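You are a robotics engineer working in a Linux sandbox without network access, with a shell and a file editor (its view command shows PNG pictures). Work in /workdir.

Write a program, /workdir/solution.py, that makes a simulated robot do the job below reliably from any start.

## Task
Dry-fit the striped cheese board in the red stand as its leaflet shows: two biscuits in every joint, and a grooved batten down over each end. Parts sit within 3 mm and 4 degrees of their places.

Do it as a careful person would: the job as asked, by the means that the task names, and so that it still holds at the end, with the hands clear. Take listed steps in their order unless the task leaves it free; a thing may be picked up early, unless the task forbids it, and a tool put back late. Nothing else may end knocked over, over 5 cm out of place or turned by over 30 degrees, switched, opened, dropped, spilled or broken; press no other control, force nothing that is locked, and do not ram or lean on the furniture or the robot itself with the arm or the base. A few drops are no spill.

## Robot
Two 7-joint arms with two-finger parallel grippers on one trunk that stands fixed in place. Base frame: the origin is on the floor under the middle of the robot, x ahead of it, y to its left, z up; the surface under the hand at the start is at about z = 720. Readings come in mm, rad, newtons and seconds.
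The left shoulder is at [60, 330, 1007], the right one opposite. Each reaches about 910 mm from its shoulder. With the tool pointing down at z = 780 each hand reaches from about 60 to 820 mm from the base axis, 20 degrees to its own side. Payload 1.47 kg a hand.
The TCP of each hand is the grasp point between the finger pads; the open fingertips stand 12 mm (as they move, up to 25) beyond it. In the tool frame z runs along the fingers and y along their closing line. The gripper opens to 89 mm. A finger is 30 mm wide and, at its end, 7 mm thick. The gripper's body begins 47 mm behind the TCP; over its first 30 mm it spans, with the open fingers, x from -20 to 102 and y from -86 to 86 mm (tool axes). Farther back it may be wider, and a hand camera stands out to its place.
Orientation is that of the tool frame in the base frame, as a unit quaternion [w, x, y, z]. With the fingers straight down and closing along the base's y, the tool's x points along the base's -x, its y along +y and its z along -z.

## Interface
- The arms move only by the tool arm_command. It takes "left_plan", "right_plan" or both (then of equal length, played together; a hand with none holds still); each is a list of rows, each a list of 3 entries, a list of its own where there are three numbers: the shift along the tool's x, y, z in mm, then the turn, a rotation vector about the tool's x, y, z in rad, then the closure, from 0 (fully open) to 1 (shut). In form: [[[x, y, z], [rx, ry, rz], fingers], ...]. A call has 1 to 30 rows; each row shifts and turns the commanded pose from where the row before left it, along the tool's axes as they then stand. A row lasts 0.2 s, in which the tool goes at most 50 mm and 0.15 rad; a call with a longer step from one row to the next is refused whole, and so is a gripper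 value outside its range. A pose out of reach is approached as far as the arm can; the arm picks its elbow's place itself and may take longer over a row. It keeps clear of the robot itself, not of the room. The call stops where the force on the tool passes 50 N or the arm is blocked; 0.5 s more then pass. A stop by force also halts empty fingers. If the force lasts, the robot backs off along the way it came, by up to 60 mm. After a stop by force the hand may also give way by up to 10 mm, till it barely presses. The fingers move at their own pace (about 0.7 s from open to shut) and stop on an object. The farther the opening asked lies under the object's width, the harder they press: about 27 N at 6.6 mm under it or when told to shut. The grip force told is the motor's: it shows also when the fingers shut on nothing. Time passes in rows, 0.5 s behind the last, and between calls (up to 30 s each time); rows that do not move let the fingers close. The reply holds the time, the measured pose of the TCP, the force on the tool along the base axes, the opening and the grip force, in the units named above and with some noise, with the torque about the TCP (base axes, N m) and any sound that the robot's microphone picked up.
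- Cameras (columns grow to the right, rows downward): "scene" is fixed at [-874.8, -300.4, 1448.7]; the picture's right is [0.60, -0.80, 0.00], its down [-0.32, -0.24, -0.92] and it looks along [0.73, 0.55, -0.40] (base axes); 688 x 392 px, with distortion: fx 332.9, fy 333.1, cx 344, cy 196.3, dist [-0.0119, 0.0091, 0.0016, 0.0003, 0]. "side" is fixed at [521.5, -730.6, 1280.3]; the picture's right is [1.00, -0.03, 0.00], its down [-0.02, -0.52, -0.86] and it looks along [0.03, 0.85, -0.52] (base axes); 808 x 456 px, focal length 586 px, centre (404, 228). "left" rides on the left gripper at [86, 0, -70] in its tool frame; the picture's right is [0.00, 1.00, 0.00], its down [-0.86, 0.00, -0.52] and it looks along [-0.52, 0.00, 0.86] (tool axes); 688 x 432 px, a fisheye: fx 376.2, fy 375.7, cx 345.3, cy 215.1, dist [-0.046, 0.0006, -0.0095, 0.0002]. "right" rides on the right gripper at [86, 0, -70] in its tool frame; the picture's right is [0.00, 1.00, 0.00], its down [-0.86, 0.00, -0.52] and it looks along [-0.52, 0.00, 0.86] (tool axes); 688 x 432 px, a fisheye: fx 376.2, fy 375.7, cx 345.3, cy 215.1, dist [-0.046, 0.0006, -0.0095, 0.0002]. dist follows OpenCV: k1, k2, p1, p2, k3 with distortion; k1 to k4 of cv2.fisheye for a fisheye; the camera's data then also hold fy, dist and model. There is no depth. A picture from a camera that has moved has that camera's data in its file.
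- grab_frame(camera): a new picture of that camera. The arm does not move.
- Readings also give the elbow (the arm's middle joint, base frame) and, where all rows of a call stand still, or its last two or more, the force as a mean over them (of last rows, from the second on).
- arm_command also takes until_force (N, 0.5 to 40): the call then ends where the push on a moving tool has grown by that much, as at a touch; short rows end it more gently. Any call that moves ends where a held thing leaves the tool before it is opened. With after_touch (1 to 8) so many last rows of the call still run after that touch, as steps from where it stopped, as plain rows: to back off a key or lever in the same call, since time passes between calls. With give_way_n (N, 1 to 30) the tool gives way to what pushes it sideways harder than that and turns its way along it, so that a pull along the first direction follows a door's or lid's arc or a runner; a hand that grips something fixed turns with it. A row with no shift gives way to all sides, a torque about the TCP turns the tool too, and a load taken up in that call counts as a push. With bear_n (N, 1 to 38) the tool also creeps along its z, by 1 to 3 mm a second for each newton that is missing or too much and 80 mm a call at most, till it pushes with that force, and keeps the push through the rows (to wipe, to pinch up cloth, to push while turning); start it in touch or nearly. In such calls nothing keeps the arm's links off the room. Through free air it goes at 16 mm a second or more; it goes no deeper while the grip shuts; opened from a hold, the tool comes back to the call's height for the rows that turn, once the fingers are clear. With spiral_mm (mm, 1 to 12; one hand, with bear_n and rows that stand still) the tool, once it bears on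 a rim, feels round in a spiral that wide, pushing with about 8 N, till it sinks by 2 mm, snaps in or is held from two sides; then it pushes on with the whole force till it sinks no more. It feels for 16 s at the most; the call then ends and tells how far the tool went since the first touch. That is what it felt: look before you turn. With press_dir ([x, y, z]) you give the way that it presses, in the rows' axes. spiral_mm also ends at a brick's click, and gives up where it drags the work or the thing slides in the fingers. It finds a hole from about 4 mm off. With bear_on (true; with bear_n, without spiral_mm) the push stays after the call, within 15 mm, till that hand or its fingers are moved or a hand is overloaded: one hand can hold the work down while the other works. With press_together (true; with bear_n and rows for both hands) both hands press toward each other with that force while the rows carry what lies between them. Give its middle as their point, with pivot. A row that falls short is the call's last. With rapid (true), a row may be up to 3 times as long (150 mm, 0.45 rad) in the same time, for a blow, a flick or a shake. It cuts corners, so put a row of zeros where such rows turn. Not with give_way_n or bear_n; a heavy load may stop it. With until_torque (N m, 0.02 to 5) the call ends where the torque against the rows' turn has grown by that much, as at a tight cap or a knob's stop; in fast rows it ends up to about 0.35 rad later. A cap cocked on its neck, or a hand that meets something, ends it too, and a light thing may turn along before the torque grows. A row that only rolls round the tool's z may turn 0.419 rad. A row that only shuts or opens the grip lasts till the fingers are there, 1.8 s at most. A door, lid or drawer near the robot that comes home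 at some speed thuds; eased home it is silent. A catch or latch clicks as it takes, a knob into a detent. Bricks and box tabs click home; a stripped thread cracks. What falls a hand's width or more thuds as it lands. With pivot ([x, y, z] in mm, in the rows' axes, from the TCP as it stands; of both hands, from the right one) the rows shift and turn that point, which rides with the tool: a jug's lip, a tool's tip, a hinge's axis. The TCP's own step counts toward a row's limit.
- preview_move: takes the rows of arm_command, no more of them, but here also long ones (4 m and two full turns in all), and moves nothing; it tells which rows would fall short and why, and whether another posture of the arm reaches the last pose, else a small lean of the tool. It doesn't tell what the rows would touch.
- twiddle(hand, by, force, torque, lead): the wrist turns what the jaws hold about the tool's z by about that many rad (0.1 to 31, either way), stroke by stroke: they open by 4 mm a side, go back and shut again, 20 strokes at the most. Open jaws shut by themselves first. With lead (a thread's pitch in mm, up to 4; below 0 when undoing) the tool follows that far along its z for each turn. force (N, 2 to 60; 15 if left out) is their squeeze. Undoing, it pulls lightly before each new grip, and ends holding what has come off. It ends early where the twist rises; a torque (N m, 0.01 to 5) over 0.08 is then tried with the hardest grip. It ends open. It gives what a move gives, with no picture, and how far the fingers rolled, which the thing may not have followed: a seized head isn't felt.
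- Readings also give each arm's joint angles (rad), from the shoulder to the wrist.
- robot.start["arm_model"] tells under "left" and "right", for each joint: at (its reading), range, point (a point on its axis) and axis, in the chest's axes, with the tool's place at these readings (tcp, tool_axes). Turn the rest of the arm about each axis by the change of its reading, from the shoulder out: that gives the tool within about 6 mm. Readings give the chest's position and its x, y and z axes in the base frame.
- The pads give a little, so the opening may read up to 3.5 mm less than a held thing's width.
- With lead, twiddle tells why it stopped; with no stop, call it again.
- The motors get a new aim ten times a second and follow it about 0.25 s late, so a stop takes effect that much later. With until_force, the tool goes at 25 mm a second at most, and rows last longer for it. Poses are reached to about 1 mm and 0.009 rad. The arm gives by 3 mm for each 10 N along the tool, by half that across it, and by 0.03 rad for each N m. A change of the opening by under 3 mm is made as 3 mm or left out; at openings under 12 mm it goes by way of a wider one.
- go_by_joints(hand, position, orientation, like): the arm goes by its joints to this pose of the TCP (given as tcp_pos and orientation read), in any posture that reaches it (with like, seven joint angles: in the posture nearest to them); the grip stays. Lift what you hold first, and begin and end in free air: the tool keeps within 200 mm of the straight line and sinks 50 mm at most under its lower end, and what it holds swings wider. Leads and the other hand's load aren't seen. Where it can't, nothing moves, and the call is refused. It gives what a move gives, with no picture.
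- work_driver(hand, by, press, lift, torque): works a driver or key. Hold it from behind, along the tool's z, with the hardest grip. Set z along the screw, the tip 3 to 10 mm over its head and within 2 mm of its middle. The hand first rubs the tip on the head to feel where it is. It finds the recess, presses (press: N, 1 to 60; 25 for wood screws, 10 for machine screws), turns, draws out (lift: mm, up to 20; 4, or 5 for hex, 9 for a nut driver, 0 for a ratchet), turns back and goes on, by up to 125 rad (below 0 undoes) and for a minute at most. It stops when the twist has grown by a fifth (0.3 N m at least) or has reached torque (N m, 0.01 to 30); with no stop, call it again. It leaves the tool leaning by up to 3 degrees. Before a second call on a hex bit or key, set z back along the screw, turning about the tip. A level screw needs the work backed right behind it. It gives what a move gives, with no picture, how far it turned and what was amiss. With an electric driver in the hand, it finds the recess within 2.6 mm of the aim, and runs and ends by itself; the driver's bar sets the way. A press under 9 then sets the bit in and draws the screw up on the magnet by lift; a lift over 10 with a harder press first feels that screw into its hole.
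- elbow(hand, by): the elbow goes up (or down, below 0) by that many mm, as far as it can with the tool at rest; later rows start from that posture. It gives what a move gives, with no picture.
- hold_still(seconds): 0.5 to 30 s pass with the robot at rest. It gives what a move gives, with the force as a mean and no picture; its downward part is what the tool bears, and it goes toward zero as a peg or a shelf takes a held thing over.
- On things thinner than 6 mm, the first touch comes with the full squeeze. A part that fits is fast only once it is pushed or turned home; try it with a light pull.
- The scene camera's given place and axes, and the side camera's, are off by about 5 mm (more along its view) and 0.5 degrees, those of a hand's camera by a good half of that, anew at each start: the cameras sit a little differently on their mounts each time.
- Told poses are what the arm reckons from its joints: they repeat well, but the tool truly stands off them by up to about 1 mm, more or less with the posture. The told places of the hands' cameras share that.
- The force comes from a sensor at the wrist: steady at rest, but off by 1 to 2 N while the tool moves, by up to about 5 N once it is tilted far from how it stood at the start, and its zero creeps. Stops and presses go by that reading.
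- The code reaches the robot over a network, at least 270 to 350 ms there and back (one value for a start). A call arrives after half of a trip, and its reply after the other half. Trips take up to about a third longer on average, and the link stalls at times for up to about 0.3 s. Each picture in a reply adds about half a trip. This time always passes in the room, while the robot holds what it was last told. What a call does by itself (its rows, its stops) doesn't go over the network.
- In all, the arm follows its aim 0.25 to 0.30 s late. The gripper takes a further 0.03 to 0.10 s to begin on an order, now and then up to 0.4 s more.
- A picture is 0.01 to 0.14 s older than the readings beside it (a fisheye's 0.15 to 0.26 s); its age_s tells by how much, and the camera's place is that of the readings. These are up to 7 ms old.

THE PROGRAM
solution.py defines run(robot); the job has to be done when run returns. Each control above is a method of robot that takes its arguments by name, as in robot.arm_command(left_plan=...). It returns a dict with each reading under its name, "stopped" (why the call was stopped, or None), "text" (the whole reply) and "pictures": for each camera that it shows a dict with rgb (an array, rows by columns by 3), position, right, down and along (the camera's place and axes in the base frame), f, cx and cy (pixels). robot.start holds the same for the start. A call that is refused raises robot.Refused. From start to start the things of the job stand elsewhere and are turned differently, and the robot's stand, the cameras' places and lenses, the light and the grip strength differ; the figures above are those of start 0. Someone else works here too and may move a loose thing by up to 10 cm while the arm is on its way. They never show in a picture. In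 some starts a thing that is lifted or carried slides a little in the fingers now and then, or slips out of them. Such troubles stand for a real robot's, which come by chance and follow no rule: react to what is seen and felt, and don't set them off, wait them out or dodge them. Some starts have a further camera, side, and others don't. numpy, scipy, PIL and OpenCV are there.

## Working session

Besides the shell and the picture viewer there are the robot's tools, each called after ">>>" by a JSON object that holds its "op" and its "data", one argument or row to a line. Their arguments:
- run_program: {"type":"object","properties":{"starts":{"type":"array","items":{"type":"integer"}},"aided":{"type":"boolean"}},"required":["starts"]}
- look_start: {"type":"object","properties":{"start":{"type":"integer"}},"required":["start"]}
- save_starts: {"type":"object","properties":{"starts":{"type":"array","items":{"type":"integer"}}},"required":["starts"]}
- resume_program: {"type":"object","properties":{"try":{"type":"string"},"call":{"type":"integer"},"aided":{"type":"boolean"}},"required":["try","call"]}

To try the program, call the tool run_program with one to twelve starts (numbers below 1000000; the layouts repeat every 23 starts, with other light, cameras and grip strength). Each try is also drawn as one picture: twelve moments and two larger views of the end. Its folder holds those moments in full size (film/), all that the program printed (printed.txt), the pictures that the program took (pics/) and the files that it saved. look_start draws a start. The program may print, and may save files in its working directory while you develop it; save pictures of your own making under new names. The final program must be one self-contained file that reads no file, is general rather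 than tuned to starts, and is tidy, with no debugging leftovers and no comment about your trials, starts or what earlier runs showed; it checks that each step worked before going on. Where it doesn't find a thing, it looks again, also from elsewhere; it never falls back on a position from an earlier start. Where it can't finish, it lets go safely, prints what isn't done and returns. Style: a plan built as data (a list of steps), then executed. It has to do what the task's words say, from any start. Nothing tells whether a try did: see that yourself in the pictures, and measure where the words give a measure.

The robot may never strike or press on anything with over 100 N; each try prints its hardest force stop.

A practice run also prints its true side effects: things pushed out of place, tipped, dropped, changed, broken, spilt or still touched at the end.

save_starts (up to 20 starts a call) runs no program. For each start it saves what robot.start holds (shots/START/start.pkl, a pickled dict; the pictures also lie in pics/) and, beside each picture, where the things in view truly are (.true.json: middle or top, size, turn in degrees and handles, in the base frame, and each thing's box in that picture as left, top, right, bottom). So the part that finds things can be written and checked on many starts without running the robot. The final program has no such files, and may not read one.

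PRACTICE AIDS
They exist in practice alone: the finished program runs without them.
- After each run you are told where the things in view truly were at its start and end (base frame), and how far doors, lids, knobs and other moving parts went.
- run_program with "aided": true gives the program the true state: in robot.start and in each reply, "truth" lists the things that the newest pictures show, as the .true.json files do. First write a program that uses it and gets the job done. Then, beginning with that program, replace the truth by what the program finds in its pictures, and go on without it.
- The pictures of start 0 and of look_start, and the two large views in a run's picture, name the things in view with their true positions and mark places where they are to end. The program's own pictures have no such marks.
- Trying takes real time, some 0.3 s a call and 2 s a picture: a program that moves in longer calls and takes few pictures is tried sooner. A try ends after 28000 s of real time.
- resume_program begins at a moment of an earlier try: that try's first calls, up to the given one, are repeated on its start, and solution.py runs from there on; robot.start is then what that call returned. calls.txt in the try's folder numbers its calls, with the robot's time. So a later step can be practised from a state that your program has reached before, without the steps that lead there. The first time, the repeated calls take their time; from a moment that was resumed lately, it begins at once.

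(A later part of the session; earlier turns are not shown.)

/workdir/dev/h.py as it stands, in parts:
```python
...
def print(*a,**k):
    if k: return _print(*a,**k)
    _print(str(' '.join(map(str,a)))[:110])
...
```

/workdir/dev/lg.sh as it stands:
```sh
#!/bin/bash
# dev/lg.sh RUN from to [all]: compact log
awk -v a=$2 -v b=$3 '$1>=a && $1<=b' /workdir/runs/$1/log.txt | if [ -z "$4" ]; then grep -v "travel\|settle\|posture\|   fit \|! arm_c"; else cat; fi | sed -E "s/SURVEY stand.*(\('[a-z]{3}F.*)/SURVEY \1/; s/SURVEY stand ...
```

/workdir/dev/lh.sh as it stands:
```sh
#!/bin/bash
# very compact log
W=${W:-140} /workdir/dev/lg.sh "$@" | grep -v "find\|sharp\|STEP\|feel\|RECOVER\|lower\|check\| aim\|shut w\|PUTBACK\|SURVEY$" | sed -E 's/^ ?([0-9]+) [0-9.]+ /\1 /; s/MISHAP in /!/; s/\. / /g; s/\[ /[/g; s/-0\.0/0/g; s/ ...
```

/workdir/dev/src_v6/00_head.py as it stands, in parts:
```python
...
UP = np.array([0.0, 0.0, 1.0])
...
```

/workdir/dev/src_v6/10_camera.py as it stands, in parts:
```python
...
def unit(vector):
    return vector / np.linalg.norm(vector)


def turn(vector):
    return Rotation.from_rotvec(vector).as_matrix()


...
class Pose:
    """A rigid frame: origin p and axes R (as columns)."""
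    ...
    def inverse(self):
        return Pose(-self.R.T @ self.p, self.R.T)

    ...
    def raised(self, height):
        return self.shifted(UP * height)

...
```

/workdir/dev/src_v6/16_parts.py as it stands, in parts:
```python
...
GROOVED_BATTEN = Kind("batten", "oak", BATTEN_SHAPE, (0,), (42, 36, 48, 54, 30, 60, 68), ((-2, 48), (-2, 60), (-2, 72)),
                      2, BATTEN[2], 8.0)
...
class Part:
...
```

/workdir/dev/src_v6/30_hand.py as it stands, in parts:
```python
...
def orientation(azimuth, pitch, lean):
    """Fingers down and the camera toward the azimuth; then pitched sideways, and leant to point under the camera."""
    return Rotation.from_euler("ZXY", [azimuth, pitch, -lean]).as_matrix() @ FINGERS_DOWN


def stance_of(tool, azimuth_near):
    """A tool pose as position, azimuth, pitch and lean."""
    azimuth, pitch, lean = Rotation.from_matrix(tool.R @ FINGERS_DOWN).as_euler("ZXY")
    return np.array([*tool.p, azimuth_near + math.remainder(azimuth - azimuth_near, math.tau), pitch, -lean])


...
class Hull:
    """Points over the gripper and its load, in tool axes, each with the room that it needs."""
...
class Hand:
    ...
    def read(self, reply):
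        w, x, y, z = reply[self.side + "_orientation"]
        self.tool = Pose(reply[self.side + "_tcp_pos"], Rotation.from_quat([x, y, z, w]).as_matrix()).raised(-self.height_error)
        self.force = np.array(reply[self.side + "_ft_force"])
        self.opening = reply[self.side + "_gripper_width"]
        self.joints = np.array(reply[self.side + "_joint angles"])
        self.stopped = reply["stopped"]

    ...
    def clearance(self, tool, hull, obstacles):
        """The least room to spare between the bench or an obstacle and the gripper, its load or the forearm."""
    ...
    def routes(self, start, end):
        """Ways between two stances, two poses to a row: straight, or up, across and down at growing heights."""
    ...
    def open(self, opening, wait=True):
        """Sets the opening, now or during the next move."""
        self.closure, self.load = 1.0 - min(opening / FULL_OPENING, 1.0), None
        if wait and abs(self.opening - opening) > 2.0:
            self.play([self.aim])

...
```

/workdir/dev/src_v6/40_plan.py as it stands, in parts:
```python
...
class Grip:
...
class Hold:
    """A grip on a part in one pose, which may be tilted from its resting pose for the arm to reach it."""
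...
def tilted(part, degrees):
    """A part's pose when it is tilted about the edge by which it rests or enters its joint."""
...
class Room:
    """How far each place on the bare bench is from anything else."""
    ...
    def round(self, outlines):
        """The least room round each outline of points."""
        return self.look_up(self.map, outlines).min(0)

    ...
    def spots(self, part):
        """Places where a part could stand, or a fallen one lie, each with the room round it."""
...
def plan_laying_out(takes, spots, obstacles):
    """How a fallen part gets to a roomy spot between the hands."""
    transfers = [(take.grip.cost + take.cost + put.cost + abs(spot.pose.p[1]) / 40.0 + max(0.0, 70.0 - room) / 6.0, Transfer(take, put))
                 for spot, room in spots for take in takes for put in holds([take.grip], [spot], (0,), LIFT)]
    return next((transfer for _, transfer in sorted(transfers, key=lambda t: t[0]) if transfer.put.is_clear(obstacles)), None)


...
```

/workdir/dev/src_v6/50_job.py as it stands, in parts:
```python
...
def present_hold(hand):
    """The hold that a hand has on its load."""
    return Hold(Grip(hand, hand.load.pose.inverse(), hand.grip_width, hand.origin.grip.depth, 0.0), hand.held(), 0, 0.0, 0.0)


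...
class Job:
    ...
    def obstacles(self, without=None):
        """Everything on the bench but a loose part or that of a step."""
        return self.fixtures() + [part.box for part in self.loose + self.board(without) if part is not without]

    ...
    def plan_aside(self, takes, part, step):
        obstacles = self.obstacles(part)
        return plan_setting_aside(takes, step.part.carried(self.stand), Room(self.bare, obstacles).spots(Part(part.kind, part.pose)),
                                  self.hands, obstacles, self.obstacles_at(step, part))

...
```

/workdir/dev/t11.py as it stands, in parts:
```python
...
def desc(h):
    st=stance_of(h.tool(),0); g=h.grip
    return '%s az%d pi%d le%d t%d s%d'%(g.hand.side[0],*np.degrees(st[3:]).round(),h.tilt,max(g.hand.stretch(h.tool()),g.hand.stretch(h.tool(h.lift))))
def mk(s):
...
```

```bash
cd /workdir; for r in 2 7 9; do echo == $r; dev/lh.sh 024_start$r 20 400; done 2>&1 | cut -c1-170
```

```text
== 2
21 take batten [729.9 -210.8 811 ] yaw 90.0 right tilt 0
25 INJECTED batten [680.1, -24.6, 1060.6]
26 !play the batten has left the right hand
47 SURVEY ('batF', [556.0, 5.0, 730.0], 82)]
59 STUDIED batten [554 5.3 729 ] up[0, -1.0, 0] yaw81 TRUE[554 5 729] err[0 0.3 0 ] yaw-98.0 tilt90
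61 take batten [554 5.3 729 ] yaw 81.5 left tilt 0
69 offered d[0 0 0.] r[0 0 0.] 1.32
69 OFFERED True batten [553.1 13.6 848.8] up[-0.27, 0.64, 0.72] yaw36 TRUE[553 13 849] err[0.1 0.6 -0.2] yaw-144.0 tilt136
75 TAKEN OVER
90 ASIDE batten [800 -210 811.]
102 take batten [799.3 -210.2 811 ] yaw 90.3 right tilt 0
106 INJECTED batten [683.9, -105.0, 970.7]
107 !play the batten has left the right hand
128 SURVEY ('batF', [779.0, -48.0, 732.0], 176)]
136 STUDIED batten [777.7 -45 725.9] up[-0.28, -0.95, 0.15] yaw179 TRUE[779 -50 733] err[-1.3 5 -7.1] yaw-86.0 tilt90
139 take batten [777.7 -45 725.9] yaw 179.4 right tilt 0
141 !shut the right hand did not get the batten (opening 17.9)
162 SURVEY ('batF', [614.0, 311.0, 735.0], 94)]
174 STUDIED batten [613.2 309.4 744 ] up[1.0, 0, 0] yaw-132 TRUE[725 -3 813] err[-111.8 312.4 -69 ] yaw-90.0 tilt180
177 take batten [613.2 309.4 744 ] yaw -133.0 right tilt 0
185 offered d[-4.2 -0.6 13.8] r[2 3 -88.] 1.32
185 OFFERED False batten [595.4 3 807.1] up[07, 0.42, -0.9] yaw93 TRUE[725 -3 813] err[-129.6 6 -5.9] yaw-90.0 tilt180
186 !retrieve the batten could not be passed from hand to hand
== 7
21 take batten [730.1 -210 811 ] yaw 90.3 right tilt 0
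28 INJECTED batten [724.8, -26.6, 1051.2]
29 !play the batten has left the right hand
50 SURVEY ('batF', [725.0, 95.0, 744.0], -5)]
59 STUDIED batten [724.3 89.3 742.9] up[-0.5, 0.87, 0.0] yaw0 TRUE[725 89 744] err[-0.7 0.3 -1.1] yaw180.0 tilt90
65 DRAGGED [-88 -18.7 0 ] batten [636.5 69.8 742.9] up[-0.5, -0.87, 0] yaw0 TRUE[725 89 744] err[-88.5 -19.2 -1.1] yaw180.0 tilt
76 STUDIED batten [656.3 74.7 733 ] up[1.0, 0, 0] yaw-97 TRUE[657 74 733] err[-0.7 0.7 0 ] yaw89.0 tilt90
78 take batten [656.3 74.7 733 ] yaw -97.0 left tilt 0
91 offered d[-4.9 -1.2 5.4] r[-2 23 -88.] 1.36
91 OFFERED True batten [576.9 2 864.6] up[0.23, -0.69, 0.69] yaw96 TRUE[530 -11 911] err[46.9 13 -46.4] yaw-79.0 tilt47
97 TAKEN OVER
99 !take_aim the batten has slid in the fingers
104 SETDOWN batten [571.8 -299.7 805 ] up[0, 0, 1.0] yaw0 TRUE[800 -210 811] err[-228.2 -89.7 -6 ] yaw-90.0 tilt0
127 SURVEY ('batF', [672.0, -306.0, 733.0], 87)]
141 STUDIED batten [671.6 -304.5 733 ] up[-1.0, 0, 0] yaw-42 TRUE[672 -305 733] err[-0.4 0.5 0 ] yaw177.0 tilt90
143 take batten [671.6 -304.5 733 ] yaw -42.8 right tilt 0
160 ASIDE batten [798 -210 811.]
164 take batten [799.1 -209.9 811 ] yaw 89.7 right tilt 0
171 INJECTED batten [539.9, -417.7, 1012.9]
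172 !play the batten has left the right hand
183 ASIDE batten [536 -428 805.]
190 take batten [533.7 -433.7 805 ] yaw 122.6 right tilt 0
197 SETDOWN batten [570.2 -299.3 805 ] up[0, 0, 1.0] yaw0 TRUE[534 -434 805] err[36.2 134.7 0 ] yaw-58.0 tilt0
202 take batten [569.4 -298.5 805 ] yaw -0.5 left tilt 0
== 9
21 take batten [729.7 -310.7 811 ] yaw 89.4 right tilt 0
27 INJECTED batten [723.9, -127.5, 1053.1]
28 !play the batten has left the right hand
49 SURVEY ('batF', [655.0, -82.0, 745.0], 79)]
63 STUDIED batten [652.9 -81.5 742.8] up[0.02, -0.99, -0.16] yaw80 TRUE[653 -81 743] err[-0.1 -0.5 -0.2] yaw-100.0 tilt99
66 take batten [652.9 -81.5 742.8] yaw 80.2 left tilt 0
74 offered d[-0.7 -0.6 -1 ] r[2 2 8.] 1.73
74 OFFERED True batten [555.8 18.7 845.1] up[-0.13, 0.69, 0.71] yaw27 TRUE[557 18 846] err[-1.2 0.7 -0.9] yaw-152.0 tilt135
80 TAKEN OVER
166 !fit the batten does not go in
171 SETDOWN batten [621 -89.5 805 ] up[0, 0, 1.0] yaw60 TRUE[679 -108 998] err[-58 18.5 -193 ] yaw-89.0 tilt176
187 take batten [611.4 -104.4 805 ] yaw 60.2 right tilt 0
271 !fit the batten does not go in
276 SETDOWN batten [619.9 -89.2 805 ] up[0, 0, 1.0] yaw60 TRUE[679 -107 998] err[-59.1 17.8 -193 ] yaw-89.0 tilt177
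291 take batten [611.4 -101.5 805 ] yaw 60.7 right tilt 0
309 ASIDE batten [800 -310 811.]
313 take batten [799.3 -309.7 811 ] yaw 89.6 right tilt 0
317 INJECTED batten [720.5, -225.0, 972.1]
318 !play the batten has left the right hand
338 SURVEY ('batF', [799.0, -360, 745.0], 57)]
349 STUDIED batten [797.6 -356.1 745.9] up[0.25, -0.95, 0.17] yaw55 TRUE[798 -356 746] err[-0.4 -0.1 -0.1] yaw-125.0 tilt100
351 take batten [797.6 -356.1 745.9] yaw 55.2 right tilt 0
359 offered d[0.6 -0.2 0.3] r[-5 10 -10.] 1.65
359 OFFERED True batten [567.9 -2.8 858.5] up[07, 0.38, -0.92] yaw-34 TRUE[568 -2 859] err[-0.1 -0.8 -0.5] yaw145.0 tilt157
365 TAKEN OVER
```

```bash
cd /workdir; dev/lg.sh 024_start9 74 100 all | cut -c1-170; echo; dev/lg.sh 024_start9 185 205 all | cut -c1-170; echo;  dev/lg.sh 024_start9 289 306 all | cut -c1-170
```

```text
 74 183.8 fit batten pic 72 d[-0.7 -0.7 -1. ] r[2. 2. 8.] q0.85 TRUE[557 18 846] err[-1.2 0.6 -0.9] yaw-152.0 tilt135
 74 183.8 fit batten pic 72 d[ 0. 0. -0.] r[ 0. -0. 1.] q0.85 TRUE[557 18 846] err[-1.2 0.7 -0.9] yaw-152.0 tilt135
 74 183.8 offered d[-0.7 -0.6 -1. ] r[2. 2. 8.] 1.73
 74 183.8 OFFERED True batten [555.8 18.7 845.1] up[-0.13, 0.69, 0.71] yaw27 TRUE[557 18 846] err[-1.2 0.7 -0.9] yaw-152.0 tilt135
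 75 186.2 travel right [553.4 -60.5 921.2] az21 pi44 le32 miss 0.8 q [ 2.1 -0.8 -1.7 2.4 -0. 0.1 0. ]
 76 189.4 feel False [-0.1 0.4 -0.1] f [ 0.5 -0.3 -0.4] w 29.7
 77 190.7 shut w 18.0 f [ 0.2 -0.7 -0.6] err [-0.2 0.2 -0.1]
 80 196.9 TAKEN OVER
 83 204.5 posture right [-0.1 -0.3 -0.1 2.1 -0. 0.9 -0.2] like [-0.1 -0.3 -0.1 2.1 0. 0.9 -0.2]
 84 208.2 travel right [ 680.6 -121.6 1061.9] az90 pi0 le42 miss 0.7 q [ 0.1 0.5 -0.1 1.2 0.8 1.4 -1.6]
 85 208.2 fit batten pic 85 d[0.3 0.1 0.3] r[-0. 0. -2.] q1.00 TRUE[ 681 -103 998] err[-0.7 0.1 -0.8] yaw-90.0 tilt180
 85 208.2 fit batten pic 85 d[0.3 0.1 8.3] r[-0. 0. -2.] q1.00 TRUE[ 681 -103 998] err[-0.7 0.1 -0.8] yaw-90.0 tilt180
 85 208.2 fit batten pic 85 d[-0.8 -0.7 6.5] r[ 1. -0. 0.] q0.75 TRUE[ 681 -103 998] err[ 0.2 -1. -10.7] yaw-90.0 tilt180
 85 208.2 fit batten pic 85 d[-2.7 0.3 -2. ] r[ -0. 0. -16.] q0.67 TRUE[ 681 -103 998] err[ -0.9 -2.9 -27.2] yaw-90.0 tilt180
 85 208.2 fit batten pic 85 d[-2.7 0.3 6. ] r[ -0. 0. -18.] q0.75 TRUE[ 681 -103 998] err[ -0.9 -2.9 -27.1] yaw-90.0 tilt180
 85 208.2 fit batten pic 85 d[-4.2 -0.5 1. ] r[ 1. -0. -9.] q0.67 TRUE[ 681 -103 998] err[ -0.1 -4.4 -40.1] yaw-90.0 tilt180
 85 208.2 fit batten pic 85 d[-4.2 -0.4 8.9] r[ 1. -0. -9.] q0.67 TRUE[ 681 -103 998] err[ -0.1 -4.4 -40.3] yaw-90.0 tilt180
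 85 208.2 fit stand pic 85 d[-2.9 1.2 0.2] r[ 0. 0. -1.] q0.88 
 85 208.2 aim [-2.9 1.2 -0. ] -1
 86 210.8 settle [-0.1 -0. 0. ] miss 0.3 f [ 1. 0.1 -1.2]
 88 218.9 feel False [ 0.2 1. -0.5] f [ 0.4 0.1 -0.9] w 18.0
 88 218.9 lower -> 15.5
 91 223.6 settle [ 0. -0.6 -0.4] miss 1.2 f [ 0.8 0.2 -0.9]
 92 226.0 ! arm_command {'until_force': 8.0} stopped in row 8 (right hand): the force on the tool changed by as muc []
 92 226.0 feel True [ 0.5 -0. 16.6] f [ 0.4 0.2 -0.2] w 18.0
 92 226.0 lower -> 10.7
 95 230.8 settle [0.5 0.4 0.5] miss 1.0 f [ 0.6 0.1 -0.6]
 96 233.2 ! arm_command {'until_force': 8.0} stopped in row 8 (right hand): the force on the tool changed by as muc []
 96 233.2 feel True [ 0.4 1. 16.6] f [1. 0.4 0. ] w 18.0
 96 233.2 lower -> 10.7
 99 237.9 settle [ 0.4 -0.1 0.5] miss 1.1 f [ 0.9 0.1 -1. ]
 100 240.3 ! arm_command {'until_force': 8.0} stopped in row 8 (right hand): the force on the tool changed by as muc []
 100 240.3 feel True [ 1.1 0.8 16.3] f [ 0.6 -0.1 0.4] w 18.0
 100 240.3 lower -> 10.3

 185 409.1 fit batten pic 185 d[ 1.3 -4. -1. ] r[ -0. -0. -137.] q0.38 TRUE[ 612 -104 805] err[-0.7 -6. -1. ] yaw-120.0 tilt180
 185 409.1 fit batten pic 185 d[ 2.5 -2. -0.7] r[ -0. -0. 252.] q0.38 TRUE[ 612 -104 805] err[ 1.2 -2.5 -0.7] yaw-120.0 tilt180
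 185 409.1 fit batten pic 185 d[ 2.1 -0.4 -0.4] r[ 0. -0. 3.] q0.88 TRUE[ 612 -104 805] err[-0.6 -0.4 -0.4] yaw-120.0 tilt180
 185 409.1 fit batten pic 185 d[ 1.6 -1.4 -0.4] r[ -0. -0. -521.] q0.88 TRUE[ 612 -104 805] err[-0.6 -0.4 -0.4] yaw-120.0 tilt180
 185 409.1 fit batten pic 185 d[ 2.4 3.3 -1. ] r[ 0. -0. 338.] q0.25 TRUE[ 612 -104 805] err[-6.1 -1.5 -1. ] yaw-120.0 tilt180
 185 409.1 fit batten pic 185 d[ 3.7 1.8 -0.4] r[-0. 0. -1.] q0.44 TRUE[ 612 -104 805] err[-6.1 -1.7 -0.4] yaw-120.0 tilt180
 185 409.1 fit batten pic 185 d[ 5.5 3.2 -0.8] r[ 0. -0. -130.] q0.38 TRUE[ 612 -104 805] err[-7.5 -5.2 -0.8] yaw-120.0 tilt180
 185 409.1 fit batten pic 185 d[-2.7 1. -1. ] r[ 0. -0. 312.] q0.31 TRUE[ 612 -104 805] err[ 0.8 -1.5 -1. ] yaw-120.0 tilt180
 185 409.1 fit batten pic 185 d[-1. 0.4 -0.1] r[-0. 0. 1.] q0.75 TRUE[ 612 -104 805] err[-1.1 -1.4 -0.1] yaw-120.0 tilt180
 185 409.1 fit batten pic 185 d[-2.4 -0.4 -0.8] r[ -0. -0. -313.] q0.50 TRUE[ 612 -104 805] err[-2.4 0.4 -0.8] yaw-120.0 tilt180
 185 409.1 fit batten pic 185 d[ 6.6 -3.4 -1.4] r[-0. 0. 72.] q0.38 TRUE[ 612 -104 805] err[-1.6 -9.5 -1.4] yaw-120.0 tilt180
 185 409.1 fit batten pic 185 d[ 4.6 -2.1 1.6] r[ 0. 0. -1.] q0.50 TRUE[ 612 -104 805] err[ 0.9 -6.2 1.6] yaw-120.0 tilt180
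 186 412.0 travel right [ 601.5 -119.7 926. ] az60 pi0 le42 miss 1.2 q [-0.4 0.2 0.7 2.1 0.9 0.4 -1.6]
 187 412.0 fit batten pic 187 d[ 0.1 0.1 -1.4] r[-0. -0. 8.] q1.00 TRUE[ 612 -104 805] err[-0.6 -0.3 -1.4] yaw-120.0 tilt180
 187 412.0 take batten [ 611.4 -104.4 805. ] yaw 60.2 right tilt 0
 188 416.2 feel False [-0.8 0.1 -0.6] f [0.2 0.1 0. ] w 29.7
 189 417.4 shut w 18.0 f [ 0.4 0. -0.2] err [-0.7 -0.1 -0.3]
 191 421.1 travel right [ 680.1 -122.2 1061.2] az90 pi0 le42 miss 1.2 q [-0.3 0.6 0.6 1.2 0.4 1.3 -1.5]
 192 421.1 fit batten pic 192 d[-0.1 0.1 -0.8] r[-0. 0. -3.] q1.00 TRUE[ 680 -103 996] err[-0.1 -0.6 -0.7] yaw-91.0 tilt180
 192 421.1 fit batten pic 192 d[-0.1 0.1 7.2] r[-0. 0. -3.] q1.00 TRUE[ 680 -103 996] err[-0.1 -0.6 -0.7] yaw-91.0 tilt180
 192 421.1 fit batten pic 192 d[-1.3 -0.7 5.5] r[ 1. -0. -1.] q0.67 TRUE[ 680 -103 996] err[ 0.7 -1.7 -10.3] yaw-91.0 tilt180
 192 421.1 fit batten pic 192 d[-2.5 -0.1 3.3] r[ 0. 0. -11.] q0.58 TRUE[ 680 -103 996] err[ 0. -3. -20.5] yaw-91.0 tilt180
 192 421.1 fit batten pic 192 d[-3.3 0.4 4.1] r[ -0. -0. -22.] q0.75 TRUE[ 680 -103 996] err[ -0.4 -3.8 -27.7] yaw-91.0 tilt180
 192 421.1 fit batten pic 192 d[-5.1 -0.2 -1.9] r[0. 0. 1.] q0.75 TRUE[ 680 -103 996] err[ 0.2 -5.5 -41.7] yaw-91.0 tilt180
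 192 421.1 fit batten pic 192 d[-5.1 -0.2 6.1] r[0. 0. 0.] q0.67 TRUE[ 680 -103 996] err[ 0.2 -5.5 -41.7] yaw-91.0 tilt180
 192 421.1 fit stand pic 192 d[-2.1 1.1 0.2] r[ 0. 0. -2.] q1.00 
 192 421.1 aim [-2.1 1.3 -0. ] -2
 195 427.0 settle [ 0.5 -0.3 0.2] miss 1.1 f [ 0.9 0. -0.4]
 197 435.1 feel False [ 0.5 0.7 -1.2] f [ 0. -0.4 -0.7] w 18.0
 197 435.1 lower -> 14.9
 200 439.9 settle [ 0.5 -0.3 0.1] miss 0.9 f [ 0.4 0.1 -0.8]
 201 442.1 ! arm_command {'until_force': 8.0} stopped in row 7 (right hand): the force on the tool changed by as muc []
 201 442.1 feel True [ 1.4 -0. 16.7] f [0.1 0. 0.5] w 18.0
 201 442.1 lower -> 10.7
 203 445.2 settle [0.3 0.1 0.3] miss 0.7 f [ 0.4 0. -0.8]
 204 447.5 ! arm_command {'until_force': 8.0} stopped in row 7 (right hand): the force on the tool changed by as muc []
 204 447.5 feel True [ 1.2 0.3 16.4] f [-0.4 0. 0.3] w 18.0
 204 447.5 lower -> 10.4

 289 616.6 fit batten pic 289 d[ 3.9 -2.9 -0.6] r[ 0. 0. -467.] q0.38 TRUE[ 612 -101 805] err[ 1.9 -3.9 -0.6] yaw-120.0 tilt180
 289 616.6 fit batten pic 289 d[ 0.8 -3.3 -0.3] r[ 0. -0. 240.] q0.50 TRUE[ 612 -101 805] err[ 0.3 -3.5 -0.3] yaw-120.0 tilt180
 289 616.6 fit batten pic 289 d[ 1.1 -0.9 -2.1] r[-0. 0. 13.] q0.88 TRUE[ 612 -101 805] err[-0.6 -0.5 -2.1] yaw-120.0 tilt180
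 289 616.6 fit batten pic 289 d[ 0.5 -1.4 -2.1] r[ -0. 0. -511.] q0.88 TRUE[ 612 -101 805] err[-0.6 -0.5 -2.1] yaw-120.0 tilt180
 289 616.6 fit batten pic 289 d[ 3.3 3.5 -1.1] r[ 0. 0. 190.] q0.38 TRUE[ 612 -101 805] err[-6.7 0.1 -1.1] yaw-120.0 tilt180
 289 616.6 fit batten pic 289 d[ 3.2 3. -0.1] r[-0. -0. -2.] q0.44 TRUE[ 612 -101 805] err[-6.3 -2. -0.1] yaw-120.0 tilt180
 289 616.6 fit batten pic 289 d[7.2 4.7 0.9] r[ -0. 0. -109.] q0.38 TRUE[ 612 -101 805] err[-9.2 -5.7 0.9] yaw-120.0 tilt180
 289 616.6 fit batten pic 289 d[-1.7 2.8 0.2] r[ 0. -0. 237.] q0.38 TRUE[ 612 -101 805] err[ 0.9 -2.6 0.2] yaw-120.0 tilt180
 289 616.6 fit batten pic 289 d[ 0.1 0.9 -0.2] r[-0. 0. 10.] q0.75 TRUE[ 612 -101 805] err[-1.3 -1.6 -0.2] yaw-120.0 tilt180
 289 616.6 fit batten pic 289 d[-7.2 -0.9 -0.8] r[ 0. 0. -372.] q0.38 TRUE[ 612 -101 805] err[-2.9 6.2 -0.8] yaw-120.0 tilt180
 289 616.6 fit batten pic 289 d[ 5.9 -5.3 0.5] r[ 0. -0. 195.] q0.25 TRUE[ 612 -101 805] err[-3.6 -8.8 0.5] yaw-120.0 tilt180
 289 616.6 fit batten pic 289 d[ 5.1 -3. -0.3] r[-0. 0. 10.] q0.38 TRUE[ 612 -101 805] err[ 0.9 -6.1 -0.3] yaw-120.0 tilt180
 290 619.4 travel right [ 602.6 -117.7 926.1] az61 pi0 le42 miss 0.7 q [-0.7 0.3 1. 2.2 0.7 0.4 -1.4]
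 291 619.4 fit batten pic 291 d[ 0.1 -0. -1.6] r[-0. -0. -1.] q1.00 TRUE[ 612 -101 805] err[-0.6 -0.4 -1.6] yaw-120.0 tilt180
 291 619.4 take batten [ 611.4 -101.5 805. ] yaw 60.7 right tilt 0
 292 623.6 feel False [-0.2 -0.2 -0.8] f [ 0. -0.1 -0.2] w 30.4
 293 624.9 shut w 18.0 f [ 0.1 -0.3 -0.2] err [-0.2 -0.2 -0.7]
 295 628.6 travel right [ 680.7 -122.7 1061.1] az90 pi0 le42 miss 0.9 q [-0.4 0.7 0.9 1.2 0.2 1.2 -1.4]
 296 628.6 fit batten pic 296 d[ 0.2 0.1 -0.9] r[-0. 0. 1.] q1.00 TRUE[ 681 -103 997] err[-0.5 -0.9 -1.4] yaw-90.0 tilt180
 296 628.6 fit batten pic 296 d[0.2 0.1 7.1] r[-0. 0. 1.] q1.00 TRUE[ 681 -103 997] err[-0.5 -0.9 -1.4] yaw-90.0 tilt180
 296 628.6 fit batten pic 296 d[-0.9 -0.7 5.6] r[ 1. -0. 2.] q0.67 TRUE[ 681 -103 997] err[ 0.4 -1.9 -10.9] yaw-90.0 tilt180
 296 628.6 fit batten pic 296 d[-3. 0.2 -6.7] r[-0. -0. -8.] q0.58 TRUE[ 681 -103 997] err[ -0.6 -4.1 -31.2] yaw-90.0 tilt180
 296 628.6 fit batten pic 296 d[-3.1 0.2 1. ] r[-0. -0. -5.] q0.58 TRUE[ 681 -103 997] err[ -0.6 -4.2 -31.5] yaw-90.0 tilt180
 296 628.6 fit batten pic 296 d[-4.1 -0.5 -0.6] r[ 1. -0. -9.] q0.67 TRUE[ 681 -103 997] err[ 0.1 -5.2 -41.1] yaw-90.0 tilt180
 296 628.6 fit batten pic 296 d[-5.4 0.2 -4.5] r[-0. 0. -5.] q0.58 TRUE[ 681 -103 997] err[ -0.6 -6.5 -53. ] yaw-90.0 tilt180
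 296 628.6 fit stand pic 296 d[-2.5 0.6 0.3] r[ 0. 0. -1.] q1.00 
 296 628.6 aim [-2.5 0.7 -0. ] -1
 299 634.5 settle [-0.3 0.1 0.1] miss 0.4 f [ 0.7 -0.3 -0.5]
 301 642.5 feel False [ 0.5 1.5 -0.4] f [ 0.6 0. -0.7] w 18.0
 301 642.5 lower -> 15.5
 304 647.3 settle [ 0.4 -0.2 0.4] miss 0.9 f [ 0.4 -0.1 -0.6]
 305 650.3 feel False [0.7 0.3 5.1] f [-0.5 -0.3 5. ] w 18.0
 305 650.3 lower -> -1.0
```

```bash
cd /workdir; dev/lg.sh 024_start7 76 99 all | cut -c1-170 | grep -v "fit batten" ; S=1 W=500 H=432 python3 dev/st.py 024_start7 91
```

```text
 76 187.3 find batten [658.1 74.3 731. ] like 1.39
 76 187.3 sharpened d[ 1.6 -0.7 -0.6] r[ -1. 2. 1403.] like 1.34
 76 187.3 STUDIED batten [656.3 74.7 733. ] up[1.0, -0.0, -0.0] yaw-97 TRUE[657 74 733] err[-0.7 0.7 0. ] yaw89.0 tilt90
 78 199.9 travel left [657.2 67.4 787.3] az-84 pi0 le5 miss 0.4 q [-0.2 1. 0.9 1.4 -0.8 1.1 -0.7]
 78 199.9 take batten [656.3 74.7 733. ] yaw -97.0 left tilt 0
 79 202.6 feel False [0.1 0.8 0.2] f [-0.1 0.2 0.3] w 30.4
 80 204.1 shut w 18.0 f [ 0.3 -0.1 0.5] err [ 0.2 0.5 -0.2]
 82 212.7 travel left [579.8 28.5 859.8] az90 pi-45 le-69 miss 0.8 q [-0.9 1.4 1.4 2.2 0.4 0. 0.4]
 84 222.4 travel right [ 541. -127.4 899.4] az89 pi-45 le99 miss 2.8 q [ 1.9 -1.8 -1.8 2. -0. 0.9 -2.6]
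 89 234.5 posture right [-0.1 -0.3 -0.1 2.1 0. 0.9 -0.2] like [-0.1 -0.3 -0.1 2.1 0. 0.9 -0.2]
 90 240.8 travel right [ 508. -115.5 934.7] az90 pi-45 le69 miss 0.5 q [ 1.8 -1.4 -1.7 2.5 -0.3 0.2 -2.1]
 91 240.8 offered d[-4.9 -1.2 5.4] r[ -2. 23. -88.] 1.36
 91 240.8 OFFERED True batten [576.9 2. 864.6] up[0.23, -0.69, 0.69] yaw96 TRUE[530 -11 911] err[ 46.9 13. -46.4] yaw-79.0 tilt47
 92 243.4 travel right [522.4 -76.6 912.4] az83 pi-44 le73 miss 1.0 q [ 1.9 -1.4 -1.8 2.5 -0.3 -0.1 -2.1]
 93 246.6 feel False [ 1. 0.1 -0.5] f [0.3 0.1 0.1] w 29.6
 94 247.9 shut w 18.9 f [-0.4 0. 0. ] err [ 0.5 0.3 -0.6]
 97 255.6 TAKEN OVER
 98 258.3 travel right [ 681.5 -24.2 1059. ] az90 pi0 le54 miss 1.5 q [ 2.7 -0.9 -1.9 1.3 0. 1. -1.2]
 99 258.3 MISHAP in take_aim the batten has slid in the fingers
 99 258.3 RECOVER right [ 681.5 -24.2 1059. ] az90 pi0 le54 w 18.0
 99 258.3 PUTBACK
```

View /workdir/pics/a.png

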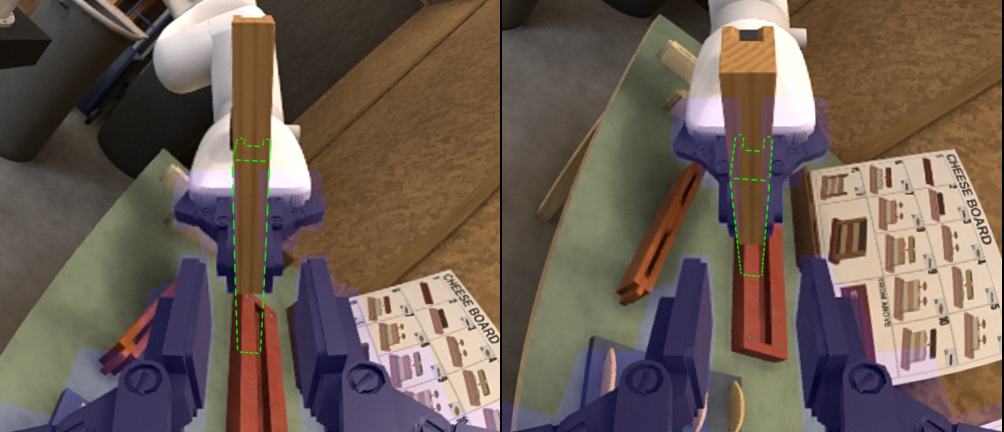

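```bash
cd /workdir; for d in runs/016_* runs/009_*; do echo -n "${d#runs/} "; awk '/STEP right batten/{f=1} f' $d/log.txt | grep -E "STEP|   aim|lower ->|MISHAP" | sed -E 's/^ *[0-9]+ +[0-9.]+ +//; s/lower -> //; s/STEP (.).*/|\1/; s/ +/ /g' | tr '\n' ' ' | cut -c1-200; echo; done; dev/lg.sh 024_start9 86 166 all | grep -E "lower|aim|settle" | sed -E 's/^ *[0-9]+ +[0-9.]+ +//; s/lower -> //; s/miss.*//' | tr '\n' ' '; dev/lg.sh 024_start9 86 166 all | grep "fit batten" | head -1; grep -m1 SURVEY runs/024_start9/log.txt | cut -c1-80; grep "fit stand" runs/024_start9/log.txt | cut -c1-90
```

```text
016_start12 |r aim [ 0.8 -0.2 -0. ] 1 16.1 0.0 |l MISHAP in play the batten has left the left hand |l MISHAP in take the left hand met something on its way down to the batten |l aim [0.4 0. 0. ] 6 15.2 -0.9 

016_start16 |r aim [-0.1 1.4 0. ] -3 16.5 -0.6 |l aim [-0.2 1. 0. ] 9 15.8 -0.1 

016_start22 |r aim [-1.1 1.1 0. ] 6 15.3 1.1 |l aim [0.4 2.3 0. ] 9 15.4 -0.2 

016_start24 |r aim [-0.9 -0.2 0. ] 6 14.9 8.9 -1.1 |l aim [-0.1 -1.3 0. ] 0 15.0 -0.1 

016_start25 |r aim [-3.7 1.1 -0. ] 6 15.4 -0.8 |l aim [-2.7 -1.5 0. ] 1 14.9 9.7 9.7 -0.7 

016_start27 |r aim [ 0.8 3.4 -0. ] 1 170.3 170.3 170.2 170.1 17.3 0.4 |l aim [-1.7 -1.6 0. ] -14 15.5 1.6 -0.1 

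016_start29 
016_start30 |r aim [-1.2 1.3 -0. ] -4 15.7 -0.1 |l aim [-0.9 1.9 0. ] 6 169.7 16.4 -0.3 

016_start33 |r aim [ 0.6 1. -0. ] -4 15.7 0.8 |l MISHAP in play the batten has left the right hand |l MISHAP in fit no batten is to be seen |l MISHAP in fit no batten is to be seen |l MISHAP in fit no batten is t

016_start41 |r aim [-1.2 -0.2 0. ] -1 15.6 0.1 |l aim [-1. 0.9 0. ] 1 15.3 0.2 

016_start42 |r aim [-0. -0. 0.] 0 15.2 0.5 |l aim [0.9 1.6 0. ] 4 15.0 -0.9 

016_start49 |r aim [-1.1 1.9 -0. ] -14 15.0 -0.0 |l aim [ 0.2 0.1 -0. ] -1 169.3 169.2 168.2 15.2 -0.5 

009_start0 
009_start1 
009_start10 
009_start11 
009_start13 
009_start14 
009_start15 
009_start17 
009_start18 
009_start19 
009_start20 
009_start3 
009_start5 
settle [-0.1 -0. 0. ]  15.5 settle [ 0. -0.6 -0.4]  10.7 settle [0.5 0.4 0.5]  10.7 settle [ 0.4 -0.1 0.5]  10.3 settle [-0.1 0.1 0. ]  10.2 settle [-0.3 0.3 0.1]  10.4 settle [ 0.1 0.1 -0.3]  10.8 settle [0.3 0.4 0.2]  10.3 settle [-0.2 0.3 -0. ]  9.9 settle [-0.7 -0.1 0.2]  9.8 aim [-1.6 0.8 -0. ] -2 settle [ 0.3 -0.6 -0.4]  15.3 settle [-0.4 -0.3 0.1]  10.5 settle [-0.3 -0.3 0.2]  10.6 settle [-0.1 0.4 0.1]  10.4 settle [-0.2 0.2 -0.1]  10.5 settle [-0. -0.1 0.4]  10.7 settle [-0.3 -1.1 0.2]  10.6 settle [-0. -0.1 0.1]  10.4 settle [-0. -0.5 0.2]  10.4 settle [-0.2 -0.2 0.3]  10.2  124 283.5 fit batten pic 124 d[ 2.1 -0.2 0.8] r[0. 0. 6.] q1.00 TRUE[ 679 -108 998] err[ 0.4 5.5 -0.6] yaw-89.0 tilt176
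  11   24.9 SURVEY stand [723.6   0.5 730. ] 90.2 [('slo', [695.0, 393.0, 737.0]
  13   38.6       fit stand pic 13 d[-1.2 -1.2  0.4] r[ 0.  0. -5.] q1.00 
  16   46.7       fit stand pic 16 d[ 1.  -0.3  0.1] r[2. 0. 2.] q1.00 
  26   67.5       fit stand pic 26 d[-2.6  0.9  0.3] r[-0.  0. -2.] q1.00 
  85  208.2       fit stand pic 85 d[-2.9  1.2  0.2] r[ 0.  0. -1.] q0.88 
 124  283.5       fit stand pic 124 d[-1.6  0.6 -0. ] r[ 0.  0. -2.] q1.00 
 192  421.1       fit stand pic 192 d[-2.1  1.1  0.2] r[ 0.  0. -2.] q1.00 
 230  494.0       fit stand pic 230 d[-1.6  0.4 -0.1] r[-0. -0. -2.] q0.94 
 296  628.6       fit stand pic 296 d[-2.5  0.6  0.3] r[ 0.  0. -1.] q1.00 
 309  654.9       fit stand pic 309 d[-1.4 -0.3 -0.5] r[ 0.  0. -3.] q1.00 
 367  785.1       fit stand pic 367 d[ 0.5 -0.2 -0.2] r[ 0.  0. -4.] q1.00 
 380  811.5       fit stand pic 380 d[ 0.6 -0.3 -0.7] r[-0. -1.  1.] q1.00 
 383  820.0       fit stand pic 383 d[-1.5  0.8  0.2] r[-0.  0.  0.] q1.00 awk: fatal: cannot open file `runs/009_start0/log.txt' for reading: No such file or directory
awk: fatal: cannot open file `runs/009_start1/log.txt' for reading: No such file or directory
awk: fatal: cannot open file `runs/009_start10/log.txt' for reading: No such file or directory
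awk: fatal: cannot open file `runs/009_start11/log.txt' for reading: No such file or directory
awk: fatal: cannot open file `runs/009_start13/log.txt' for reading: No such file or directory
awk: fatal: cannot open file `runs/009_start14/log.txt' for reading: No such file or directory
awk: fatal: cannot open file `runs/009_start15/log.txt' for reading: No such file or directory
awk: fatal: cannot open file `runs/009_start17/log.txt' for reading: No such file or directory
awk: fatal: cannot open file `runs/009_start18/log.txt' for reading: No such file or directory
awk: fatal: cannot open file `runs/009_start19/log.txt' for reading: No such file or directory
awk: fatal: cannot open file `runs/009_start20/log.txt' for reading: No such file or directory
awk: fatal: cannot open file `runs/009_start3/log.txt' for reading: No such file or directory
awk: fatal: cannot open file `runs/009_start5/log.txt' for reading: No such file or directory
```

```bash
cd /workdir; dev/lg.sh 024_start2 128 141 all | cut -c1-170 | grep -v "fit batten" ; dev/lg.sh 024_start2 185 200 all | cut -c1-170 | grep -v "fit batten" ;S=1 W=340 H=432 python3 dev/st.py 024_start2 136
```

```text
 128 283.6 find batten [779.2 -47.7 731.9] like 0.91
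 128 283.6 SURVEY ('batF', [779.0, -48.0, 732.0], 176)]
 128 283.6 STEP left batten
 129 296.9 travel right [700.8 -76.7 814.7] az22 pi0 le55 miss 2.1 q [ 0.5 0.8 -0.2 2. -0.1 -0.6 0.2]
 131 299.9 travel right [ 749.5 -107.9 827.5] az22 pi26 le35 miss 1.8 q [-0.5 1.1 0.9 1.6 -0.6 0.3 0.2]
 133 304.1 travel right [769.3 -50.9 912.7] az21 pi0 le15 miss 1.4 q [ 0.1 1.1 0.7 0.8 -0.7 1.2 0.2]
 135 308.2 travel right [714.8 -21.3 858.7] az22 pi-26 le35 miss 2.4 q [ 0.2 0.8 0.4 1.5 -1.3 0.7 0.9]
 136 308.2 find batten [777.4 -48.1 729.5] like 1.07
 136 308.2 sharpened d[-3.3 0.5 -3.4] r[ -38. 64. -1459.] like 0.37
 136 308.2 STUDIED batten [777.7 -45. 725.9] up[-0.28, -0.95, 0.15] yaw179 TRUE[779 -50 733] err[-1.3 5. -7.1] yaw-86.0 tilt90
 137 316.6 ! arm_command {} stopped in row 1 (right hand): the held thing left the tool; the comma []
 139 327.0 travel right [ 759.9 -105.9 785.8] az-90 pi16 le5 miss 1.3 q [ 0.1 1. 0.4 1.1 -0.7 0.9 2.3]
 139 327.0 take batten [777.7 -45. 725.9] yaw 179.4 right tilt 0
 140 329.6 feel False [ 0.1 0.5 -0.4] f [-0.3 0.1 0.2] w 38.0
 141 330.9 MISHAP in shut the right hand did not get the batten (opening 17.9)
 141 330.9 RECOVER right [ 769.9 -106.3 753.1] az-91 pi16 le5 w 17.9
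 185 434.7 offered d[-4.2 -0.6 13.8] r[ 2. 3. -88.] 1.32
 185 434.7 OFFERED False batten [595.4 3. 807.1] up[-0.07, 0.42, -0.9] yaw93 TRUE[725 -3 813] err[-129.6 6. -5.9] yaw-90.0 tilt180
 186 440.9 MISHAP in retrieve the batten could not be passed from hand to hand
 186 440.9 RECOVER right [554. -20.4 893.6] az-90 pi25 le-43 w 17.9
 186 440.9 PUTBACK
 187 445.0 MISHAP in travel the right hand has no clear way
 187 445.0 RECOVER right [ 553.7 -19.6 1083.8] az-90 pi25 le-43 w 17.9
 187 445.0 PUTBACK
 188 448.2 MISHAP in travel the right hand has no clear way
 188 448.2 RECOVER right [ 553.4 -19.7 1100.4] az-90 pi25 le-43 w 17.9
 188 448.2 PUTBACK
 189 451.3 MISHAP in travel the right hand has no clear way
 189 451.3 RECOVER right [ 553.3 -19.7 1100. ] az-90 pi25 le-43 w 17.9
 189 451.3 PUTBACK
 190 454.3 MISHAP in travel the right hand has no clear way
 190 454.3 RECOVER right [ 553.3 -19.7 1100. ] az-90 pi25 le-43 w 17.9
 190 454.3 PUTBACK
 191 457.4 MISHAP in travel the right hand has no clear way
 191 457.4 PUTBACK
 192 460.4 MISHAP in travel the right hand has no clear way
 193 472.2 ! arm_command {'until_force': 3.0} stopped in row 29 (right hand): the force on the tool changed by as mu []
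 193 472.2 feel True [ 1.2 1.2 160.3] f [-0.1 -0.1 0.3] w 17.9
```

View /workdir/pics/a.png

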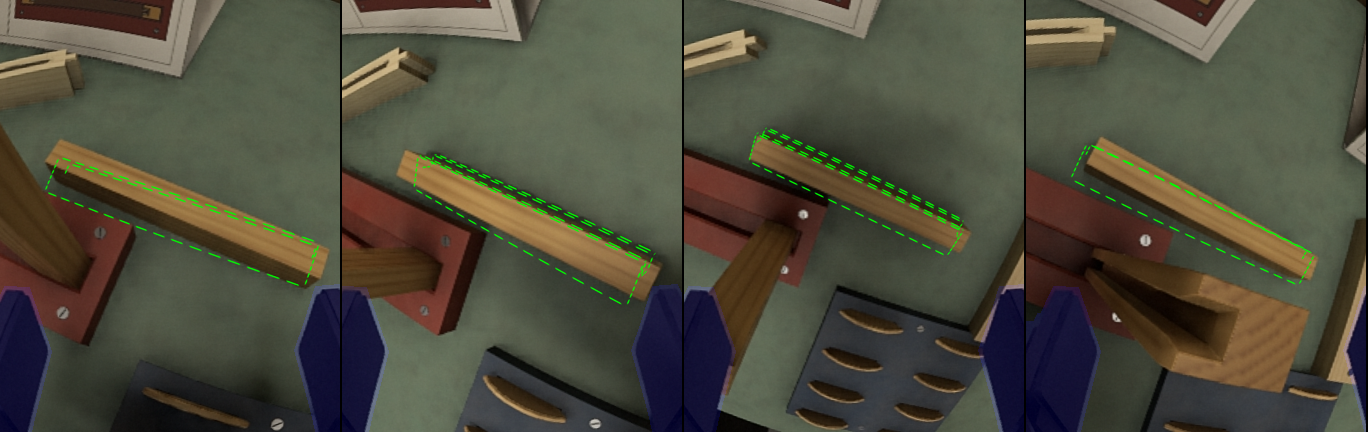

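```bash
cd /workdir; cat dev/t11.py | head -30; cat src/14_gripper.py | sed -n 1,32p; grep -n "Hull(" src/*.py | cut -c1-120
```

```text
# offline plan simulation
exec(open('/workdir/dev/env.py').read())
KINDS={k.name:k for k in(BOTTOM_STAVE,TOP_STAVE,MAPLE_STAVE,CHERRY_STAVE,OVAL_BISCUIT,GROOVED_BATTEN)}
class FR:
    start=pickle.load(open('/workdir/shots/0/start.pkl','rb'))
def desc(h):
    st=stance_of(h.tool(),0); g=h.grip
    return '%s az%d pi%d le%d t%d s%d'%(g.hand.side[0],*np.degrees(st[3:]).round(),h.tilt,max(g.hand.stretch(h.tool()),g.hand.stretch(h.tool(h.lift))))
def mk(s):
    d=pickle.load(open(f'/workdir/dev/lay{s}.pkl','rb')); j=Job(FR)
    j.stand=Pose(*d['stand']); j.rack=Box(Pose(*d['rack']),RACK/2)
    j.loose=[Part(KINDS[n],Pose(p,R),f) for n,p,R,f in d['parts']]
    j.holder=holder_of([p for p in j.loose if p.kind is GROOVED_BATTEN])
    j.bare=d['bare'].copy()
    for p in j.loose:
        if p.free: j.bare|=p.box.distance(PlanView.grid(p.pose.p[2]))<30
    return j
def sim(s,verbose):
    j=mk(s); out=[]
    def aside(part,step):
        t=time.time(); grips=fitting_grips(j.hands,part.kind)+carrying_grips(j.hands,part)
        T=plan_setting_aside(taking_holds(grips,part),step.part.carried(j.stand),j.spots(part.kind),j.hands,j.obstacles(part),j.obstacles_at(step,part))
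        if T is None: print('  CANNOT park',part.kind.name,part.pose.p); return
        print('  park',part.kind.name,part.pose.p[:2].round(),'->',T.put.part.pose.p[:2],round(np.degrees(T.put.part.pose.yaw)),'|',desc(T.take),'|',desc(T.put),'c%.1f %.1fs'%(T.cost,time.time()-t))
        j.loose.remove(part); j.loose.append(T.put.part); return T.put.part
    print('layout',s,j.stand.p[:2].round())
    for part,step in j.stave_steps()[1:]:
        if not plan_fitting(j.hands,part,step.part.carried(j.stand),j.obstacles_at(step,part)): aside(part,step)
    for step in j.steps:
        t=time.time(); k=step.part.kind; place=step.part.carried(j.stand)
# ---------------------------------------------------------------- the gripper and its camera

FULL_OPENING = 89.0
FINGER_REACH = 24.5  # from the TCP to the fingertips, nearly shut
FINGER_WIDTH = 30.0
CAMERA_TILT = math.radians(31.1)
NOMINAL_MOUNT = Pose([86, 0, -70], turn([0, -CAMERA_TILT, 0]) @ turn([0, 0, math.pi / 2]))
BODY = [Box.between((-25, -56, -100), (35, 56, -45)), Box.between((-40, -42, -200), (40, 42, -90)),
        Box.between((30, -16, -100), (112, 16, -62)), Box.between((-55, -55, -300), (55, 55, -200))]


def finger_reach(opening):
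    return FINGER_REACH - 14.0 * (opening / FULL_OPENING) ** 2.2


def finger_boxes(opening):
    """The fingers and their links in tool axes."""
    tip, x, y = finger_reach(opening), FINGER_WIDTH / 2, opening / 2
    stages = [(x, 7.5, tip - 20, tip), (8.5, 13.3, tip - 20, tip - 6.5), (x, 13.5, tip - 45, tip - 16),
              (x, 28.0, tip - 62, tip - 40), (x, 53.0 - 0.25 * y, -80, -38)]
    return [Box.between((-half_width, side * y, low), (half_width, side * (y + thickness), high))
            for half_width, thickness, low, high in stages for side in (1, -1)]


def open_finger_edges():
    """What the camera sees of the fully open fingers against the background, in tool axes."""
    lines = [((15, 47.3, 10.2), (15, 50.8, 10.2), 1, (0, 0, 1)),
             ((11, 44.4, 10.2), (-9, 44.4, 10.1), 3, (0, 0, 1)),
             ((-14.25, 44.4, 5), (-14.25, 44.4, -20), 4, (-1, 0, 0)),
             ((15, 52.1, 8.5), (15, 52.1, -5), 2, (0, 1, 0)),
             ((15, 53.1, -9), (15, 53.15, -27), 3, (0, 1, 0)),
             ((9, 65.2, -36.8), (9, 71.5, -43.1), 2, (0, 0.74, 0.67))]
src/10_camera.py:139:            outline = cv2.convexHull(np.round(self.project(piece.corners())).astype(np.int32))
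src/30_hand.py:150:        hull = Hull(self.opening, self.load)
src/30_hand.py:180:        if self.stretch(tool) > EASY_STRETCH or self.clearance(tool, Hull(STAVE[2], load), obstacles)
src/30_hand.py:257:        hull = Hull(self.opening, self.load)
src/40_plan.py:39:        hull = Hull(self.opening)
src/40_plan.py:265:    options, hull = [], Hull(0.0)
src/40_plan.py:295:    hull = Hull(taking.width + 2 * FINGER_ROOM)
```

```bash
cd /workdir; cat > dev/t50.py <<'EOF'
__name__='x'
exec(open('/workdir/dev/t11.py').read())
j=mk(2); h=j.hands[1]; s=j.steps[13]; j.put_in[s]=None; j.fitted[s]=s.part
j.loose=[p for p in j.loose if p.kind is not GROOVED_BATTEN]
t0=Pose([554,-20.4,893.6],orientation(*np.radians([-90,25,-43])))
up=unit(np.array([-0.07,0.42,-0.9]))
# pose with R[2]=up and yaw 93
best=min((Rotation.align_vectors([UP],[up])[0].as_matrix() for _ in (0,)),key=lambda R:0); R=turn(UP*(np.radians(93)-Pose(R=best).yaw))@best
h.load=Part(GROOVED_BATTEN,t0.inverse()*Pose([595.4,3,807.1],R)); print(h.load.pose.p,h.load.pose.R.round(2))
h.grip_width=18;h.opening=18;h.closure=1.0
h.tool=h.aim=Pose([553.7,-19.6,1083.8],t0.R); h.azimuth=-np.pi/2
b=Rotation.align_vectors([UP],[[1,0,0]])[0].as_matrix()
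h.origin=Hold(Grip(h,Pose(),18,6,0),Part(GROOVED_BATTEN,Pose([613.2,309.4,744],b),True,True),0,0,0)
held=[present_hold(h)]; step=j.steps[14]
T=j.plan_aside(held,h.load,step); print('aside',T)
T=T or plan_laying_out(held,Room(j.bare,j.obstacles()).spots(h.origin.part),j.obstacles()); print(T and (T.put.part.pose.p,desc(T.put)))
if T:
    tool=tilted(T.put.part,T.put.tilt)*h.load.pose.inverse(); g=tool.raised(45); hull=Hull(18,h.load)
    print(h.clearance(h.aim,hull,j.obstacles()),h.clearance(g,hull,j.obstacles()))
    for legs in h.routes(stance_of(h.aim,h.azimuth),stance_of(g,0.4)): print([round(min(h.clearance(p,hull,j.obstacles()) for p in l)) for l in legs])
EOF
python3 dev/t50.py
```

```text
[48.28 -0.96 86.09] [[-0.7  -0.06  0.71]
 [ 0.08 -1.   -0.  ]
 [ 0.71  0.05  0.7 ]]
aside None
None
```

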